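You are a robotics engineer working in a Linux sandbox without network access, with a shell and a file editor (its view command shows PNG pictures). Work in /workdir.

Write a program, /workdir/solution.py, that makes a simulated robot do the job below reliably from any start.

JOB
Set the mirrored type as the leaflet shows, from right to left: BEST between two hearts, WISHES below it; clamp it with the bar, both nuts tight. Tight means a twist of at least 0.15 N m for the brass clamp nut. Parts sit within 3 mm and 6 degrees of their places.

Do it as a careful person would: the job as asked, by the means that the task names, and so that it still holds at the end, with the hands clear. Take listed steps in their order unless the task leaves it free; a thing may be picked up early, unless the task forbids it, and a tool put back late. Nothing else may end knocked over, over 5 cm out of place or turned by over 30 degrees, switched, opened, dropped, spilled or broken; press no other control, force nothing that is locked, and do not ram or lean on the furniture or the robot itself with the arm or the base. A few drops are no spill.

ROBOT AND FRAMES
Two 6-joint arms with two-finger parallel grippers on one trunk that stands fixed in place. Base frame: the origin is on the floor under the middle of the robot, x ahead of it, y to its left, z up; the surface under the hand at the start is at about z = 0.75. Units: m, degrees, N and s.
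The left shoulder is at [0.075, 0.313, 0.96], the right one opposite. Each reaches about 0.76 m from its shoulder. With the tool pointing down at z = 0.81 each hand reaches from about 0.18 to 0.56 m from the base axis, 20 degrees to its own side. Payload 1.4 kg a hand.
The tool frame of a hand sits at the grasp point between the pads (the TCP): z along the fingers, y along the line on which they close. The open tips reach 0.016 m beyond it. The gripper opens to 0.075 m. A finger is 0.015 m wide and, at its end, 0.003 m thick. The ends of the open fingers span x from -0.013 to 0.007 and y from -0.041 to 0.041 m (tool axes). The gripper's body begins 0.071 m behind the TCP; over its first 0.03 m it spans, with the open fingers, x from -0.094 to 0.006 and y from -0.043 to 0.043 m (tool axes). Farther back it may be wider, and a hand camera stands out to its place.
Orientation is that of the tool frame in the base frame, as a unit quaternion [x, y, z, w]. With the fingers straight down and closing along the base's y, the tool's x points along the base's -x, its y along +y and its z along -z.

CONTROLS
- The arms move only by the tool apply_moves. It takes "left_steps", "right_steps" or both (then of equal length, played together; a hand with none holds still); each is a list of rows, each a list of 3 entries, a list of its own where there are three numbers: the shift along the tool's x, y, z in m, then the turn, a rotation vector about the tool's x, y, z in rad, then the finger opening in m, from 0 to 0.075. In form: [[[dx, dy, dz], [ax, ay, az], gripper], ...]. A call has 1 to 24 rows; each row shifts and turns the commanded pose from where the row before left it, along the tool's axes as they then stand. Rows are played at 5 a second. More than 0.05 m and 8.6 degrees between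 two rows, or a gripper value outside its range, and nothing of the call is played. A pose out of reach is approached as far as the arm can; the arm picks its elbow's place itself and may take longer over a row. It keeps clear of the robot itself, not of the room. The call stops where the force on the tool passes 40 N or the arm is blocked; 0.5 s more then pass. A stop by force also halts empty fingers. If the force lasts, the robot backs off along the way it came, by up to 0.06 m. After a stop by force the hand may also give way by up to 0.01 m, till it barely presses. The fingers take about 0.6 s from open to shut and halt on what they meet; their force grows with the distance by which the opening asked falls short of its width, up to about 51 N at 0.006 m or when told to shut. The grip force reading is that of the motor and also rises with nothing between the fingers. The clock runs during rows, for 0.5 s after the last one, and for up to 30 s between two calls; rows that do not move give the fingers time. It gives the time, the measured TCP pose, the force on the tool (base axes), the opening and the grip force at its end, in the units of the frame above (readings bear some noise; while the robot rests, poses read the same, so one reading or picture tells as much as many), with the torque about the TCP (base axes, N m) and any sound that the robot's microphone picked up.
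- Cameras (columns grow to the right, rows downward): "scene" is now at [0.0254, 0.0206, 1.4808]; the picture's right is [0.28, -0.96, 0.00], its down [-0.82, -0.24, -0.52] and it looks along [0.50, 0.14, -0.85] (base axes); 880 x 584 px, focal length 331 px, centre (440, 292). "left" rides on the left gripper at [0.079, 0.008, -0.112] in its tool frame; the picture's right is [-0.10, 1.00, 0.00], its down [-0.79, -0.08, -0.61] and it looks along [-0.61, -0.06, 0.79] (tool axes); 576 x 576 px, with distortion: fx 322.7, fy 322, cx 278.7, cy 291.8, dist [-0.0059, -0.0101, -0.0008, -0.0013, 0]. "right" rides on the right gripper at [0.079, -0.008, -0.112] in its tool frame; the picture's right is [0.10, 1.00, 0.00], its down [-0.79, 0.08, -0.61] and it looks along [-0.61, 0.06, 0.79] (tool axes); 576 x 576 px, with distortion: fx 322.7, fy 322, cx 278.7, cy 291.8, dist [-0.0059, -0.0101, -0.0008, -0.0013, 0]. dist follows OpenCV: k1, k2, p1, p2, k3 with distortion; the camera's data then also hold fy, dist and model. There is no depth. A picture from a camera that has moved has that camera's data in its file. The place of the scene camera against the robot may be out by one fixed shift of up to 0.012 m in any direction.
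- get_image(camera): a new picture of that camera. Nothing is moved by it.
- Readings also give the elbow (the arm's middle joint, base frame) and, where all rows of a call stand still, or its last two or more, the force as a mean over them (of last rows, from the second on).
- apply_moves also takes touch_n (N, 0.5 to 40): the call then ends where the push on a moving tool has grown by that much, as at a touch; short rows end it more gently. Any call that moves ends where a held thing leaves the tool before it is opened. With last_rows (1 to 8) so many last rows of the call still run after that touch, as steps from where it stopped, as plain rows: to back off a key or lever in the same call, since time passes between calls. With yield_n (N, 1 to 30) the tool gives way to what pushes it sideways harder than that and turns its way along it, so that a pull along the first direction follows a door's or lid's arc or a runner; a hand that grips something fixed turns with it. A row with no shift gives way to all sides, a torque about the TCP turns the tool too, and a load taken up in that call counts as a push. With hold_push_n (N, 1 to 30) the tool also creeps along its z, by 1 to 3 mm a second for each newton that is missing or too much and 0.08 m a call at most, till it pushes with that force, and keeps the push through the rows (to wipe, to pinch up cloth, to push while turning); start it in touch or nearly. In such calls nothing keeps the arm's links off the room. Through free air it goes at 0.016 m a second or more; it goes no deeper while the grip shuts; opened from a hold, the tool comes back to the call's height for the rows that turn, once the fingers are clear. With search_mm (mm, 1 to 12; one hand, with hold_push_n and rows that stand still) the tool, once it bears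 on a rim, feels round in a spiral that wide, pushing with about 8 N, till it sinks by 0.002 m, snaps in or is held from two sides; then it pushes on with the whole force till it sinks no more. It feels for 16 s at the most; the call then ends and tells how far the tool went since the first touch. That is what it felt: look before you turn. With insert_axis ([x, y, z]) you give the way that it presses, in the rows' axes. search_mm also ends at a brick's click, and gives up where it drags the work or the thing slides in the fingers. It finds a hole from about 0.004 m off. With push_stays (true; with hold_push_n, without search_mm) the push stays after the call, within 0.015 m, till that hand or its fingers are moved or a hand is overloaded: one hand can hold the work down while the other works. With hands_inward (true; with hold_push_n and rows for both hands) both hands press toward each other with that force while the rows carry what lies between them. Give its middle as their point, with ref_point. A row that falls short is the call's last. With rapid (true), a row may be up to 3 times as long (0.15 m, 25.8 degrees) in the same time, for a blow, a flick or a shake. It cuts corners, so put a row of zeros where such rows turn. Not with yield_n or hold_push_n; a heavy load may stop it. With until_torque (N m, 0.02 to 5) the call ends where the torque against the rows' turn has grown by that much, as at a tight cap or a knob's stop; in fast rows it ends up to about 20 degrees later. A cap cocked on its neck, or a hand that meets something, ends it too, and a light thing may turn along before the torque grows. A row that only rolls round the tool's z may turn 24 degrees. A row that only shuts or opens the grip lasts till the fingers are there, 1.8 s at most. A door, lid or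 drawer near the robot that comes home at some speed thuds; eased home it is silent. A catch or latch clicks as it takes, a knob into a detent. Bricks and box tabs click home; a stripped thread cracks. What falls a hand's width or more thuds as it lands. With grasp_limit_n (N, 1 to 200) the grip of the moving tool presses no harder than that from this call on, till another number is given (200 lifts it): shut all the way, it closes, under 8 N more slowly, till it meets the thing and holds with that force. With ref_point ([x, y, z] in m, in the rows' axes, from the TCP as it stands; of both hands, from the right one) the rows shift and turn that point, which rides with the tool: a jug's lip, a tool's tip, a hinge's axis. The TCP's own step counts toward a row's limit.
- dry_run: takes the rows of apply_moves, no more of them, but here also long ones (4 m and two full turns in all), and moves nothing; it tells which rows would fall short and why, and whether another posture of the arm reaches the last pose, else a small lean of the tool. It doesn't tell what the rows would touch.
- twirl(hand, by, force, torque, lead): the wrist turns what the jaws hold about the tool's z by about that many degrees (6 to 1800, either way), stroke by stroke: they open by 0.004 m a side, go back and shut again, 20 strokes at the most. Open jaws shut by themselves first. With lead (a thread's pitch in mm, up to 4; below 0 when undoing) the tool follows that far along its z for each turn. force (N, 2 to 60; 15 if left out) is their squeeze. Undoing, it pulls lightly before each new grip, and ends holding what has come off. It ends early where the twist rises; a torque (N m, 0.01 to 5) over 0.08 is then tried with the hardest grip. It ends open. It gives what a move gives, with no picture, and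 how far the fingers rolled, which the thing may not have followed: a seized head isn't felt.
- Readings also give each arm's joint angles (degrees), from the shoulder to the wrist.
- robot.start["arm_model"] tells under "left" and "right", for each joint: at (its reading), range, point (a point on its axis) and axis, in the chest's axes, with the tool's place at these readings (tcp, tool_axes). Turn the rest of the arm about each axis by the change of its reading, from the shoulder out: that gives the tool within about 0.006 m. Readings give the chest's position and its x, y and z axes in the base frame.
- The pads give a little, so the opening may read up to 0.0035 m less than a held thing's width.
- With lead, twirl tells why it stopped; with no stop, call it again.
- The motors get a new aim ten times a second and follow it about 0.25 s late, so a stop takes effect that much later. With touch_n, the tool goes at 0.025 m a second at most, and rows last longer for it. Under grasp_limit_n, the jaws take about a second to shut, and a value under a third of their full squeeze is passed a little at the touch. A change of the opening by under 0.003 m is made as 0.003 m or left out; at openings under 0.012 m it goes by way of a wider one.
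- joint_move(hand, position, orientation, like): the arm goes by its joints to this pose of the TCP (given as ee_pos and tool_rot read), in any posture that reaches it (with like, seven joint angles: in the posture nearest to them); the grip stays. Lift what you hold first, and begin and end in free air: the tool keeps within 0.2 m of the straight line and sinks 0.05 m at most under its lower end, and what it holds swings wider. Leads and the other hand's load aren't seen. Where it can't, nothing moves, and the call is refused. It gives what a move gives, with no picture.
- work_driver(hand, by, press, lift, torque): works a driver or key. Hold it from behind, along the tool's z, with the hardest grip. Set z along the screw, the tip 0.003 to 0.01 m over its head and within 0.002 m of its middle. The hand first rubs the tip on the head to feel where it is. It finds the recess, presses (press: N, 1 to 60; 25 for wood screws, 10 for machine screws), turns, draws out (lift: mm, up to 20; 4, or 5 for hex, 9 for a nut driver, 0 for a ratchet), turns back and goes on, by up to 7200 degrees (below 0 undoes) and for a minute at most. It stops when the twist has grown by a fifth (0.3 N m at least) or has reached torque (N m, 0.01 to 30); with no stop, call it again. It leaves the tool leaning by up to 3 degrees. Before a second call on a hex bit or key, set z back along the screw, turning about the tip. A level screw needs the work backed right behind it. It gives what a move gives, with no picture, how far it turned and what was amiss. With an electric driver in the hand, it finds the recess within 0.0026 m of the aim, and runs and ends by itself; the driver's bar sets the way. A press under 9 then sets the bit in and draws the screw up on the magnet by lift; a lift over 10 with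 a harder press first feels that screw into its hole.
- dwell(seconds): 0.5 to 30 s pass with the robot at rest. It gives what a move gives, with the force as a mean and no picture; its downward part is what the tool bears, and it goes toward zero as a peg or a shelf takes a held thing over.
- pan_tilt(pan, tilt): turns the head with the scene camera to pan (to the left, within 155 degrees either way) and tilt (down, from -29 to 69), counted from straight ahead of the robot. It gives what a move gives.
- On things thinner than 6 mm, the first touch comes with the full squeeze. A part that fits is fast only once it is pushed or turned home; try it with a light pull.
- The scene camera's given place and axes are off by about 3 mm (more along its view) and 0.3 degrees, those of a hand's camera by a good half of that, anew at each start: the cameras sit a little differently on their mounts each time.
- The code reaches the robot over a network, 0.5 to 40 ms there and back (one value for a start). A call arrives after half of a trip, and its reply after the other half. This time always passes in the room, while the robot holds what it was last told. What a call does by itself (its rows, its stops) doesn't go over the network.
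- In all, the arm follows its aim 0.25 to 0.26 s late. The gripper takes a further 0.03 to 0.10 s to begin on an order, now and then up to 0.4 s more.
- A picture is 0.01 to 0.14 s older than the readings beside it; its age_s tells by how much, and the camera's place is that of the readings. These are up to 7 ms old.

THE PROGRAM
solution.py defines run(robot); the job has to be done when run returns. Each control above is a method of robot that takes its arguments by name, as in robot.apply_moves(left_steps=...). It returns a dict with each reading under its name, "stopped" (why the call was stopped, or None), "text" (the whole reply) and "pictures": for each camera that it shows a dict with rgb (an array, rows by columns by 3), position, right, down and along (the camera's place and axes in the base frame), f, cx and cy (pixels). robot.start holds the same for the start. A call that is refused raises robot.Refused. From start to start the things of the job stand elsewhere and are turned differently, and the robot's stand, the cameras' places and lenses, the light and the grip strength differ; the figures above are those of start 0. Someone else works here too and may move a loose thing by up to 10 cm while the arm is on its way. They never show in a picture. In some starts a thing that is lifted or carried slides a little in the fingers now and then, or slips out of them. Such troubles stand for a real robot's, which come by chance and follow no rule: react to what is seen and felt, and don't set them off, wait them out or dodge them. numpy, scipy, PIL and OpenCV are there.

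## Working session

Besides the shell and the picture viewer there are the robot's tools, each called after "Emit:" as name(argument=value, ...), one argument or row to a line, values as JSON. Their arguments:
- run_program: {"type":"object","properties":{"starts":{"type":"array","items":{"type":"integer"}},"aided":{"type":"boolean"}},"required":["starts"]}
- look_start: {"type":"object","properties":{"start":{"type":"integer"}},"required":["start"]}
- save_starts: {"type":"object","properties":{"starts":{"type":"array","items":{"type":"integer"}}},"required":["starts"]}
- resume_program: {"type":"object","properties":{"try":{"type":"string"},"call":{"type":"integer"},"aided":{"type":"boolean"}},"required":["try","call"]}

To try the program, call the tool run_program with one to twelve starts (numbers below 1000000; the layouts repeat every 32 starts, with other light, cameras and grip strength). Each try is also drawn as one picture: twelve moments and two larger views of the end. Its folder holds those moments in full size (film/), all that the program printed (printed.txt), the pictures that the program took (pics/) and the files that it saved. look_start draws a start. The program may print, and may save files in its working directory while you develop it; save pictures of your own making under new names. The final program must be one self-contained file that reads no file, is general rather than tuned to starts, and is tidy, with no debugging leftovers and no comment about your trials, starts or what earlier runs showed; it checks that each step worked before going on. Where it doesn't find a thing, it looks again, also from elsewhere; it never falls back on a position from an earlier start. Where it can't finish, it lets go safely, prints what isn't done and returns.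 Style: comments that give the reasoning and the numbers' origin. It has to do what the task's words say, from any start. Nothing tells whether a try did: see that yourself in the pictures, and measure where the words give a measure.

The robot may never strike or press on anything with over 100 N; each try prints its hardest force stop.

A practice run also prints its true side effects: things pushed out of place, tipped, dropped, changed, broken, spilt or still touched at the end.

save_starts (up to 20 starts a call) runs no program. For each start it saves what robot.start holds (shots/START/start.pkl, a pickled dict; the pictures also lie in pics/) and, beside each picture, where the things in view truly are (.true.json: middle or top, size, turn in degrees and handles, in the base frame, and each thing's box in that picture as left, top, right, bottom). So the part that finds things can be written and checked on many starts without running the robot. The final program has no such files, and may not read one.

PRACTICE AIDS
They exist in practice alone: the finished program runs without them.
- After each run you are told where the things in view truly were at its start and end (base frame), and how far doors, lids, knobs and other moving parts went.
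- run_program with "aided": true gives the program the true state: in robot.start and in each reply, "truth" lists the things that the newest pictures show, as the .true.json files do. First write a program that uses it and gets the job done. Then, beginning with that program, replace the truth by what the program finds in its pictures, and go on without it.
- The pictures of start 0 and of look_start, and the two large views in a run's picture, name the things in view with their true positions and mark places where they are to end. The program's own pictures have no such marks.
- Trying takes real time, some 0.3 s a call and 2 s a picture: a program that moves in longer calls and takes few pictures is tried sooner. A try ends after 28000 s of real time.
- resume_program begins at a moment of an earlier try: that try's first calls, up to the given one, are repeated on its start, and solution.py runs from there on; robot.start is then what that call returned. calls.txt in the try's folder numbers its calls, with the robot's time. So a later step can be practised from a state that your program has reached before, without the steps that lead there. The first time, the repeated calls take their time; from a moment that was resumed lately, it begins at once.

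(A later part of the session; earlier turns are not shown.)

```bash
cd /workdir; cat src/f_world.py src/g_hand.py src/h_setup.py
```

```text
# ---------------------------------------------------------------- what stands on the desk

class Part:
    """A block, a nut or the bar."""

    def __init__(self, kind, T, shape):
        self.kind, self.pose, self.shape = kind, T, shape
        self.glyph = None

    @property
    def boxes(self):
        return placed(self.pose, self.shape)


class World:
    """The parts, and the fixed things as they were measured from the chase's top, in mm."""

    def __init__(self, chase):
        self.chase, self.parts = chase, []
        desk, board, studs = ((z - CHASE_Z) / MM for z in (DESK_Z, BOARD_Z, STUD_TOP_Z))
        self.ground = placed(chase, [box((-600, -900, -200), (600, 900, desk)), box((-65, -330, -200), (125, 330, board))])
        self.studs = placed(chase, [box((-3, y - 3, 0), (3, y + 3, studs)) for y in (-STUD_Y / MM, STUD_Y / MM)])
        self.frame = placed(chase, [box((-53, -133, -50), (53, 133, 0))])      # the chase in its brackets
        # Behind the board: the leaflet, which leans back by 28 degrees, a box, an organiser and pens.
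        leaflet = placed(pose(about(EY, 28), [0.135, 0, desk * MM]), [box((0, 172, -50), (100, 600, 305))])
        self.behind = placed(chase, leaflet + [box((225, -70, -50), (500, 172, 70)), box((178, -240, -50), (500, -140, 85)),
                                               box((205, -700, -50), (500, -70, 150))])

    def boxes(self, but=()):
        return (self.ground + self.studs + self.frame + self.behind
                + [one for part in self.parts if part not in but for one in part.boxes])

    def clearance(self, tools, gap, but=(), carried=None, limit=0.03):
        """For each of the tool poses (n, 4, 4), the least distance that the hand has to spare.
        carried are further points in tool axes."""
        points, keep = gripper_points(gap)
        if carried is not None:
            points, keep = np.concatenate([points, carried]), np.append(keep, np.full(len(carried), 2 * MM))
        spread = points @ tools[:, :3, :3].transpose(0, 2, 1) + tools[:, None, :3, 3]
        return (gaps(spread, self.boxes(but), limit) - keep).min(1)
# ---------------------------------------------------------------- one arm with its hand and camera

OPEN = 0.075
ROW_SHIFT, ROW_TURN = 0.045, 8.0      # a little under what a row may hold
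CALL_ROWS = 24
TRAVEL_MARGIN = 0.012                 # a moving arm lags and cuts corners by about a centimetre
FIRST_JOINT_LAG = np.radians(0.12)    # how far it stops short, from its readings


def nudge(x):
    return pose(rotation(x[3:6]), x[:3])


def hide_hand(view, gap, levels=((17, 0, -12), (-12, -22, -36, -62))):
    view.free[385:] = 0      # the gripper's body
    for side, part in itertools.product((-1, 1), levels):
        view.hide(apply(view.tool, finger_points(gap, side, part)), 4)


class Hand:
    """Takes and gives true poses. The readings differ from these by the joints' offsets and a
    shift of the arm's base, which are fitted to pictures of the chase."""

    # Expected sizes: offsets of the six joints, the base's shift and turn, the camera's on its mount.
    ERROR_SIGMA = np.concatenate([np.radians([0.8, 0.8, 0.8, 4, 4, 4]), loose(15, 0.7), loose(1.2, 0.2)])

    def __init__(self, robot, name):
        self.robot, self.name = robot, name
        self.side = 1.0 if name == "left" else -1.0
        self.reply = robot.start
        self.command = read_pose(robot.start, name)
        self.mount = inv(self.command) @ View(robot.start["pictures"][name]).given
        self.errors = np.zeros(18)
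        self.samples = []
        self.gap = OPEN
        self.margin = 0.05
        self.load = None              # points of what the hand holds, in tool axes

    # ---- true poses and readings

    def base(self, errors):
        origin = pose(pos=ARM_BASE[self.name])
        return origin @ nudge(errors[6:12]) @ inv(origin)

    def true_pose(self, q, errors=None):
        errors = self.errors if errors is None else errors
        return self.base(errors) @ forward(self.name, q + errors[:6])

    def joints(self, T):
        """The readings that put the tool at true poses (..., 4, 4), and the room to the arm's limits."""
        q, room = inverse(self.name, inv(self.base(self.errors)) @ T)
        q = q - self.errors[:6]
        return q, np.minimum(room, np.degrees(np.minimum(q - JOINT_LOW, JOINT_HIGH - q).min(-1)))

    def room(self, T):
        return self.joints(T)[1]

    @property
    def q(self):
        return inverse(self.name, read_pose(self.reply, self.name))[0]

    @property
    def pose(self):
        return self.true_pose(self.q)

    @property
    def aim(self):
        """The true pose that is commanded."""
        return self.true_pose(inverse(self.name, self.command)[0])

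    @property
    def camera_in_tool(self):
        return self.mount @ nudge(self.errors[12:])

    @property
    def opening(self):
        return self.reply[self.name + "_finger_gap"]

    def look(self):
        view = View(self.robot.get_image(camera=self.name)["pictures"][self.name])
        view.q = inverse(self.name, view.given @ inv(self.mount))[0]
        view.tool = self.true_pose(view.q)
        view.camera = view.tool @ self.camera_in_tool
        hide_hand(view, self.opening)
        return view

    def learn(self, view, seen, chase):
        """Refits the errors, given that the chase showed at the pose seen in this view."""
        self.samples.append((view.q, inv(view.camera) @ seen))

        def misses(errors):
            mount, out = self.mount @ nudge(errors[12:]), []
            for q, local in self.samples:
                off = inv(chase) @ self.true_pose(q, errors) @ mount @ local
                # The joints' play leaves about 1 mm and 0.25 degrees that no fixed error explains.
                out.append(np.concatenate([off[:3, 3] / MM, cv2.Rodrigues(off[:3, :3])[0].ravel() / np.radians(0.25)]))
            return np.array(out)

        for _ in range(3):
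            miss = misses(self.errors)
            jacobian = np.stack([(misses(self.errors + 1e-5 * d) - miss).ravel() / 1e-5 for d in np.eye(18)], 1)
            weight = np.repeat(1 / (1 + (miss ** 2).mean(1) / 4), 6) if len(miss) > 3 else np.ones(miss.size)
            self.errors = self.errors - np.linalg.solve(
                (jacobian.T * weight) @ jacobian + np.diag(self.ERROR_SIGMA ** -2),
                (jacobian.T * weight) @ miss.ravel() + self.errors / self.ERROR_SIGMA ** 2)

    # ---- moving

    def line(self, start, end, shift=ROW_SHIFT, turn=ROW_TURN):
        """The joints' readings along a straight way, one set a row."""
        count = int(max(1, np.ceil(distance(start, end) / shift), np.ceil(angle(start, end) / turn)))
        return list(self.joints(np.array([between(start, end, (k + 1) / count) for k in range(count)]))[0])

    def swing(self, a, b):
        """Rows in which each joint turns evenly from readings a to b, which never leaves the reach."""
        poses = [forward(self.name, a + (b - a) * k / 8) for k in range(9)]
        steps = list(zip(poses, poses[1:]))
        count = max(8 * max(max(distance(*s) / ROW_SHIFT, angle(*s) / ROW_TURN) for s in steps),
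                    np.degrees(np.abs(b - a)[:4]).max() / ROW_TURN)
        count = int(np.ceil(count - 1e-3))
        return [a + (b - a) * (k + 1) / count for k in range(count)]

    def play(self, path, gap=None, **options):
        """Plays joint readings as rows. Returns why the robot stopped, or None."""
        self.gap = self.gap if gap is None else gap
        poses, last = [], self.command
        for q in path:
            T = forward(self.name, q)
            count = int(max(1, np.ceil(distance(last, T) / 0.049), np.ceil(angle(last, T) / 8.5)))
            poses += [between(last, T, (k + 1) / count) for k in range(count)]
            last = T
        poses = poses or [self.command]
        for first in range(0, len(poses), CALL_ROWS):
            part = poses[first:first + CALL_ROWS]
            rows = [row(a, b, self.gap) for a, b in zip([self.command] + part, part)]
            self.reply = self.robot.apply_moves(**{self.name + "_steps": rows}, **options)
            self.command = part[-1]
            if self.reply["stopped"]:
                self.command = read_pose(self.reply, self.name)
                return self.reply["stopped"]
        return None

    def go(self, T, gap=None, shift=ROW_SHIFT, **options):
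        return self.play(self.line(self.aim, T, shift), gap, **options)

    def steer(self, T, bias, gap=None, shift=0.01):
        """Goes to T in free air, with the command off by bias, and returns a better bias. The joints'
        friction leaves the tool up to 5 mm short, by much the same in steps of one direction."""
        wanted = pose(rotation(bias[3:]) @ T[:3, :3], T[:3, 3] + bias[:3])
        path = self.line(self.aim, wanted, shift)
        # The first joint hardly moves on the way down, so it is led by its friction's angle.
        path[-1][0] += FIRST_JOINT_LAG * np.tanh((self.joints(T)[0][0] - self.q[0]) / np.radians(0.1))
        self.play(path, gap)
        now = self.pose
        return bias + 0.7 * np.concatenate([T[:3, 3] - now[:3, 3], rotvec(T[:3, :3] @ now[:3, :3].T)])

    def resync(self, T):
        """The robot's command drifts from ours in calls that give way; this sets both to T."""
        self.command = forward(self.name, self.joints(T)[0])
        self.reply = self.robot.joint_move(hand=self.name, position=self.command[:3, 3].tolist(),
                                           orientation=Rotation.from_matrix(self.command[:3, :3]).as_quat().tolist(),
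                                           like=list(self.reply[self.name + "_joint angles"]))

    def raised(self, T, by):
        """Higher up, and drawn in toward the shoulder as far as the reach asks for."""
        inward = unit((ARM_BASE[self.name] - T[:3, 3]) * [1, 1, 0])
        options = np.array([shifted(T, by * (EZ + pull * inward)) for pull in (0.2, 0.5, 1.0, 0.0)])
        return options[np.argmax(np.minimum(self.room(options), 8))]

    def route(self, T, world, gap):
        """The lowest way to T that keeps the margin, or else the one that comes nearest to it."""
        start, best = self.aim, (-np.inf, None)
        for rise in (0.0, 0.025, 0.05, 0.08, 0.12):
            ends = [self.raised(end, max(0.0, min(start[2, 3], T[2, 3]) + rise - 0.7 * end[2, 3] - 0.3 * min(start[2, 3], T[2, 3])))
                    if rise else end for end in (start, T)]
            stops = self.joints(np.array([start] + ends + [T]))[0]
            fine = np.concatenate([np.linspace(a, b, 2 + int(np.degrees(np.abs(b - a) * [3, 3, 3, 2, 2, 1]).max() / 5))
                                   for a, b in zip(stops, stops[1:])])
            tools = np.array([self.true_pose(q) for q in fine])
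            spare = world.clearance(tools, gap, carried=self.load, limit=self.margin + 0.01)
            # Near its ends the way can't have more room than the ends themselves.
            steps = [np.linalg.norm(tools[:, :3, 3] - end[:3, 3], axis=1) for end in (start, T)]
            wanted = np.minimum(self.margin, np.minimum(spare[0] + 0.2 * steps[0], spare[-1] + 0.2 * steps[1]) - 2 * MM)
            merit = min(0.0, (spare - wanted).min())
            if merit > best[0] and (not rise or self.room(np.array(ends)).min() > 1):
                best = merit, [q for a, b in zip(stops, stops[1:]) for q in self.swing(a, b)]
            if best[0] == 0:
                break
        if best[0] < -0.6 * self.margin:
            raise Failure(f"there is no free way for the {self.name} hand")
        return best[1]

    def travel(self, T, world, gap=None):
        wide = self.opening if self.load is not None else max(self.gap, self.gap if gap is None else gap)
        if self.play(self.route(T, world, wide), gap):
            raise Failure(f"the {self.name} hand was stopped on its way")

    def park(self, world):
        self.travel(pose(tool_down(-20 * self.side), [0.25, 0.44 * self.side, 0.93]), world)

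    def viewpoint(self, target, R, away, lead=25.0):
        """The tool pose at which the camera sees the target from that far, lead degrees off the
        fingers' line; about 25 puts it in the free part of the picture, above the fingertips."""
        sight = R @ np.array([-np.sin(np.radians(lead)), 0.0, np.cos(np.radians(lead))])
        return pose(R, target - away * sight - R @ self.mount[:3, 3])
# ---------------------------------------------------------------- finding the chase, calibrating

def levelled(T, z):
    return pose(about(EZ, heading(T[:3, 0])), [T[0, 3], T[1, 3], z])


def find_chase(robot):
    """With the head's camera. Its error of about a centimetre only shifts the frame of all that
    follows, as the arms are then calibrated against the chase."""
    for pan, tilt in ((0, 58), (15, 50), (-15, 50)):
        robot.pan_tilt(pan=pan, tilt=tilt)
        view = View(robot.get_image(camera="scene")["pictures"]["scene"])
        guesses = [pose(about(EZ, yaw), [x, y, CHASE_Z]) for x in np.arange(0.35, 0.66, 0.05)
                   for y in np.arange(-0.2, 0.21, 0.1) for yaw in range(-16, 17, 4)]
        fits = []
        for T in search_chase(view, guesses, 30):
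            T[:3, 3] = view.on_plane(view.project(T[:3, 3]), CHASE_Z)
            fits.append(fit_pose([view], chase_edges(), levelled(T, CHASE_Z), loose((20, 20, 5), (0.3, 0.3, 5)), (3, 2, 2)))
        T, share, _ = max(fits, key=lambda f: f[1])
        if share > 0.55:
            return levelled(T, CHASE_Z)
    raise Failure("the chase was not found")


def calibrate(hand, world, looks=8):
    """Looks at the chase from postures that differ as much as they can in every joint."""
    chase = world.chase
    options = np.array([hand.viewpoint(apply(chase, [0, along * hand.side, 0]), tool_down(*turns), away, lead)
                        for turns in itertools.product(range(-150, 151, 30), (-10, 5, 20, 35), (-25, 0, 25))
                        for away, lead, along in ((0.18, 25, 0.03), (0.23, 22, 0.0), (0.23, 32, 0.04), (0.28, 30, 0.0))])
    options = options[hand.room(options) > 8]
    spare = world.clearance(options, OPEN, limit=0.08)
    q = hand.joints(options)[0]
    q = q / q.std(0)
    novelty = 100.0 - np.linalg.norm(q - q.mean(0), axis=1)
    for _ in range(looks + 5):
        # Until the first pictures are in, the fingers may be 3 cm from where they are thought to be.
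        hand.margin = 0.05 if len(hand.samples) < 2 else 0.025
        best = np.argmax(np.where(spare > hand.margin, novelty, -1))
        novelty = np.minimum(novelty, np.linalg.norm(q - q[best], axis=1))
        hand.travel(options[best], world)
        view = hand.look()
        # Before the first fit the camera may point 6 degrees off, which is 35 pixels.
        guesses = [chase @ pose(about(EZ, turn), [0, 0, dz]) for turn in (-6, -3, 0, 3, 6) for dz in (-0.015, 0, 0.015)]
        fits = [fit_pose([view], chase_edges(), T, loose(30, 10), (8, 6, 4, 3, 2, 2))
                for T in search_chase(view, guesses, 70)]
        seen, share, count = max(fits, key=lambda f: f[1])
        if share > 0.7 and count > 150:
            hand.learn(view, seen, chase)
        if len(hand.samples) == looks:
            break
    if len(hand.samples) < 5:
        raise Failure(f"the {hand.name} camera didn't see the chase often enough")
    hand.margin = TRAVEL_MARGIN
```

```bash
cd /workdir; cat dev/lib.py dev/devlog.py dev/x_common.py dev/x_ins3.py dev/build.py dev/keep.sh
```

```text
import glob as _g
for _f in sorted(_g.glob('/workdir/src/*.py')): exec(compile(open(_f).read(),_f,'exec'))
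import pickle,json,sys,time,glob,os
from mont import mont
np.set_printoptions(precision=2,suppress=True,linewidth=170)
def load_views(run):
    out=[]
    with open(glob.glob(f'/workdir/runs/{run}/views.pkl')[0],'rb') as f:
        while True:
            try: out.append(pickle.load(f))
            except EOFError: return out
def mkview(r):
    g=r['given']
    v=View(dict(rgb=cv2.imdecode(r['png'],1)[...,::-1].copy(),f=r['focal'][0],fy=r['focal'][1],cx=r['centre'][0]+.5,cy=r['centre'][1]+.5,dist=r['dist'],right=g[:3,0],down=g[:3,1],along=g[:3,2],position=g[:3,3]),r['camera'])
    v.tool=r['tool'];v.q=r['q'];v.rec=r
    hide_hand(v,r['gap'])
    return v
def canvas(v,s=2): return cv2.resize(v.rgb[...,::-1],None,fx=s,fy=s,interpolation=cv2.INTER_CUBIC)
def dots(im,v,P,col=(0,255,0),s=2,r=1):
    for p in v.project(P).reshape(-1,2): cv2.circle(im,tuple(np.rint((p+.5)*s-.5).astype(int).tolist()),r,col,-1) if r else im.__setitem__(tuple(np.clip(np.rint((p[::-1]+.5)*s-.5).astype(int),0,np.array(im.shape[:2])-1)),col)
    return im
import pickle, builtins
_LOG=[]
_TXT=open('dev.txt','w',buffering=1)
def dbg(*a):
    with np.printoptions(precision=2,suppress=True,linewidth=200): print(*a,file=_TXT)
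_look=Hand.look
def _logged_look(self,*a,**k):
    v=_look(self,*a,**k)
    v.index=len(_LOG)
    rec=dict(hand=self.name,camera=v.camera.copy(),tool=v.tool.copy(),given=v.given,q=v.q,gap=self.opening,errors=self.errors.copy(),mount=self.mount,focal=v.focal,centre=v.centre,dist=v.dist,tag=getattr(self,'tag',''),clock=self.reply['clock'],truth=self.reply.get('truth'))
    _LOG.append(rec)
    rec['png']=cv2.imencode('.png',v.rgb[...,::-1],[cv2.IMWRITE_PNG_COMPRESSION,1])[1]
    with open('views.pkl','ab') as f: pickle.dump(rec,f)
    rec.pop('png')
    return v
Hand.look=_logged_look
import os
def dev_setup(robot):
    """calibration cached per start"""
    key='/workdir/dev/cache/%s.pkl'%'_'.join('%.4f'%x for x in list(robot.start['pictures']['left']['position'])+list(robot.start['pictures']['scene']['position']))
    H={n:Hand(robot,n) for n in HANDS}
    for h in H.values(): h.play(h.swing(h.q,h.joints(pose(tool_down(-20 * h.side), [0.25, 0.44 * h.side, 0.93]))[0]))
    if os.path.exists(key):
        C,st=pickle.load(open(key,'rb'))
        for n in HANDS: H[n].errors,H[n].samples=st[n];H[n].margin=TRAVEL_MARGIN
    else:
        C=find_chase(robot)
        for h in H.values(): h.tag='calib'; calibrate(h,World(C)); h.park(World(C)); h.tag=''; dbg(h.name,len(h.samples),np.degrees(h.errors[:6]),h.errors[6:9]*1000,np.degrees(h.errors[9:12]),h.errors[12:15]*1000)
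        pickle.dump((C,{n:(H[n].errors,H[n].samples) for n in HANDS}),open('cache_'+os.path.basename(key),'wb'))
    pickle.dump(dict(C=C),open('C.pkl','wb'))
    return H,C
DEPTH=6
def grasp(axis,approach,centre,depth=11*MM):
    R=np.stack([np.cross(axis,approach),axis,approach],1)
    return pose(R,centre-depth*approach)
robot_off=np.zeros(3)
def truth_parts(robot,C):
    CH=np.array([(.455,.04),(.505,.04),(.505,-.01),(.505,-.11),(.505,.09),(.455,.09),(.555,-.06)])
    off=np.append(C[:2,3]-CH[np.argmin(np.linalg.norm(CH-C[:2,3],axis=1))],0);robot_off[:]=off
    seen={}
    for t in robot.start['truth']+robot.pan_tilt(pan=0,tilt=58)['truth']*0+robot.get_image(camera='scene')['truth']:
        if 'size' in t: seen[t['name'],round(t['centre'][0],2),round(t['centre'][1],2)]=t
    parts=[]
    for t in seen.values():
        if 'block' in t['name']:
            p=Part('block',pose(about(EZ,t['yaw']+90),np.array(t['centre'])+off),BLOCK_BOXES);p.name=t['name'];p.up=t['tilt']==0
        elif 'nut' in t['name']: p=Part('nut',pose(pos=np.array(t['centre'])+off),[box((-12,-12,-5),(12,12,5))]);p.up=False
        elif 'bar' in t['name']: p=Part('bar',pose(pos=np.array(t['centre'])+off),[box((-10,-120,-12),(10,120,4))]);p.up=False
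        else: continue
        parts.append(p)
    for x,y in ((-.026,.18),(.034,.18),(.034,.29)):
        P=apply(C,[x,y,0.005])
        if min(np.linalg.norm(p.pose[:3,3]-P) for p in parts)>0.02: p=Part('block',pose(pos=P),BLOCK_BOXES);p.name='decoy';p.up=True;parts.append(p)
    return parts
def refind(view,T,reach=16):
    maps=edge_maps(view,(ANY,),1)
    sc,sh=shift_scores(view,maps,T,block_edges(apply(inv(T),view.camera[:3,3])),reach,1);d,r=np.unravel_index(sc.argmax(),sc.shape)
    T2=moved_in_picture(view,T,sh[[r,d]])
    return T2
def held_fit(h,view,G):
    T=view.tool@inv(G)
    v=copy.copy(view);v.free=np.ones_like(view.free)
    tool_in_block=G
    fingers=placed(G,[box((-60,s*11.3,-60),(6.5,s*20,16)) for s in (-1,1)])
    def edges(eye):
        E=block_edges(eye);return E[in_sight(E[:,:3],eye,fingers)]
    best=None
    for T0 in (T,refind(v,T,10)):
        f=fit_pose([v],edges,T0,loose((1.2,3,3),(4,0.7,0.7)),(5,4,3,2,2),prior=T)
        if best is None or f[1]>best[1]: best=f
    return inv(best[0])@view.tool,best[1]
def chase_fit(view,W,filled,B,C0):
    v=view.without(placed(B,BLOCK_BOXES)+[b for p in W.parts for b in p.boxes]+W.studs)
    return fit_pose([v],chase_edges(2.5*MM,filled),C0,loose(3,0.5),(6,4,3,2,2))
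def run(robot):
    rng=np.random.default_rng(1)
    H,C=dev_setup(robot);W=World(C);W.parts=truth_parts(robot,C)
    for hn,pockets in (('right',(0,1,6,7,2,8)),('left',(5,11,4,10,3,9))):
        h=H[hn];opts=[]
        seats=[C@pose(pos=POCKETS[k]+[0,0,(15-DEPTH)*MM]) for k in pockets]
        for p in W.parts:
            if not p.up or (p.pose[1,3]-C[1,3])*h.side<0 or p.name in('decoy','letter a type block'): continue
            for s in (1,-1):
              for flip in (0,180):
                for a in range(-35,36,5):
                    G=grasp(s*EX,about(EX,a)@-EZ,np.array([0,0,3.6*MM]))
                    P=p.pose@pose(about(EZ,flip))
                    Ts=np.array([P@G]+[seat@pose(about(EX,u)@about(EY,w))@G for seat in seats for u in(7,) for w in (5,)]);Hs=np.array([shifted(T,[0,0,.04]) for T in Ts])
                    rooms=np.minimum(h.room(Ts),h.room(Hs));room=rooms[0];good=[k for k,r in zip(pockets,rooms[1:]) if r>9]
                    if room<5 or not good: continue
                    cl=W.clearance(Ts[:1],0.036,[p])[0]
                    if cl>0: opts.append((abs(a)/30-min(room,20)/10-min(cl,.004)*300-len(good)+rng.uniform(0,1),p,G,P,a,good))
        if not opts: dbg('no option',hn);continue
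        _,p,G,P,a,pockets=min(opts,key=lambda o:o[0])
        dbg('----',p.name,h.name,a)
        h.tag='hover';h.travel(shifted(P@G,[0,0,.04]),W,0.05);v=h.look()
        T,share,_=fit_pose([v],block_edges,refind(v,P),loose((4,4,1.5),(.7,.7,4)),(4,3,2,2),prior=P)
        dbg('seen',(T-P)[:3,3]*1000,share)
        if share<0.6: continue
        P=levelled(T,T[2,3]);b=np.zeros(6)
        for z in (.025,.012,0): b=h.steer(shifted(P@G,[0,0,z]),b,0.036);dbg('steer',(h.pose-P@G)[:3,3]*1000)
        W.parts.remove(p)
        h.play([],0.0);h.play([],0.0);dbg('opening',h.opening)
        h.load=apply(inv(G),corners(BLOCK_BOXES))
        h.go(shifted(P@G,[0,0,.045]));h.tag='held';v=h.look();G2,sh=held_fit(h,v,G);dbg('held',(inv(G2)@G)[:3,3]*1000,np.degrees(rotvec((G2@inv(G))[:3,:3])),sh);G=G2
        for n,k in enumerate(pockets):
            sx,sy=1,-1;corner=np.array([sx*14.9,sy*10,-15])*MM;Cl=C
            def want(off,z,tilt):
                R=about(EX,-sy*tilt*6.5)@about(EY,sx*tilt*5)
                return Cl@pose(R,POCKETS[k]+np.array([sx*(14.9-off),sy*(10-off),z])*MM-R@corner)@G
            def see(tag,refit=False):
                nonlocal G,Cl
                h.tag=tag;v=h.look()
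                if refit: G,sh=held_fit(h,v,G)
                B=v.tool@inv(G)
                Cn,sc,cnt=chase_fit(v,W,[],B,Cl)
                if sc>.5: Cl=Cn
                rel=inv(Cl)@B
                h.reply=robot.dwell(seconds=0.5) if tag in ('press',) else h.reply
                tr=[t for t in h.reply['truth'] if t['name']==p.name and abs(t['centre'][1]-C[1,3])<.1] if tag in ('press',) else []
                dbg(tag.ljust(6),((apply(rel,corner)-POCKETS[k])*1000*[sx,sy,1]-[14.9,10,0]).round(1),'rot',np.degrees(rotvec(rel[:3,:3])).round(1),'%.2f'%sc,'lag',((h.pose-h.aim)[:3,3]*1000).round(1),h.reply[h.name+'_ft_force'],[((np.array(t['centre'])+robot_off-apply(C,POCKETS[k]))*1000).round().tolist() for t in tr])
            off=4.5;dbg('-- pocket',k)
            h.travel(want(off,35,1),W);see('high',True);b=np.zeros(6)
            b=h.steer(want(off,22,1),b);b=h.steer(want(off,12,1),b);see('hover',True);b=h.steer(want(off,4,1),b)
            h.steer(want(off,-6,1),b,shift=.004);see('land')
            def push(dx,dy,z,tilt,shift=.003):
                here=apply(inv(Cl)@h.pose@inv(G),corner)-POCKETS[k]
                R=about(EX,-sy*tilt*6.5)@about(EY,sx*tilt*5)
                T=Cl@pose(R,POCKETS[k]+np.array([here[0]+sx*dx*MM,here[1]+sy*dy*MM,here[2]+z*MM])-R@corner)@G
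                h.go(T,shift=shift)
            push(15,0,-7,1);see('x')
            push(2,16,-7,1);see('y')
            push(4,7,-11,0);see('level')
            push(0,0,-16,0);see('press')
            push(0,0,0,0);h.go(want(0,40,0),shift=.015)
        h.travel(shifted(P@G,[0,0,.03]),W);h.go(P@G,shift=.01);h.play([],.036);h.load=None;h.go(shifted(P@G,[0,0,.04]));W.parts.append(p)
        h.park(W)
"""build.py [test.py]: joins src/*.py (and a test file that overrides run) into solution.py"""
import sys,glob
parts=[open(f).read().strip('\n') for f in sorted(glob.glob('/workdir/src/*.py'))]
for f in sys.argv[1:]: parts.append(open(f).read().strip('\n'))
src='\n\n\n'.join(parts)+'\n'
compile(src,'solution.py','exec')
open('/workdir/solution.py','w').write(src)
for f in /workdir/runs/*/cache_*.pkl; do [ $f -nt /workdir/dev/cache.stamp ] && b=$(basename $f) && cp $f /workdir/dev/cache/${b#cache_}; done; touch /workdir/dev/cache.stamp
```

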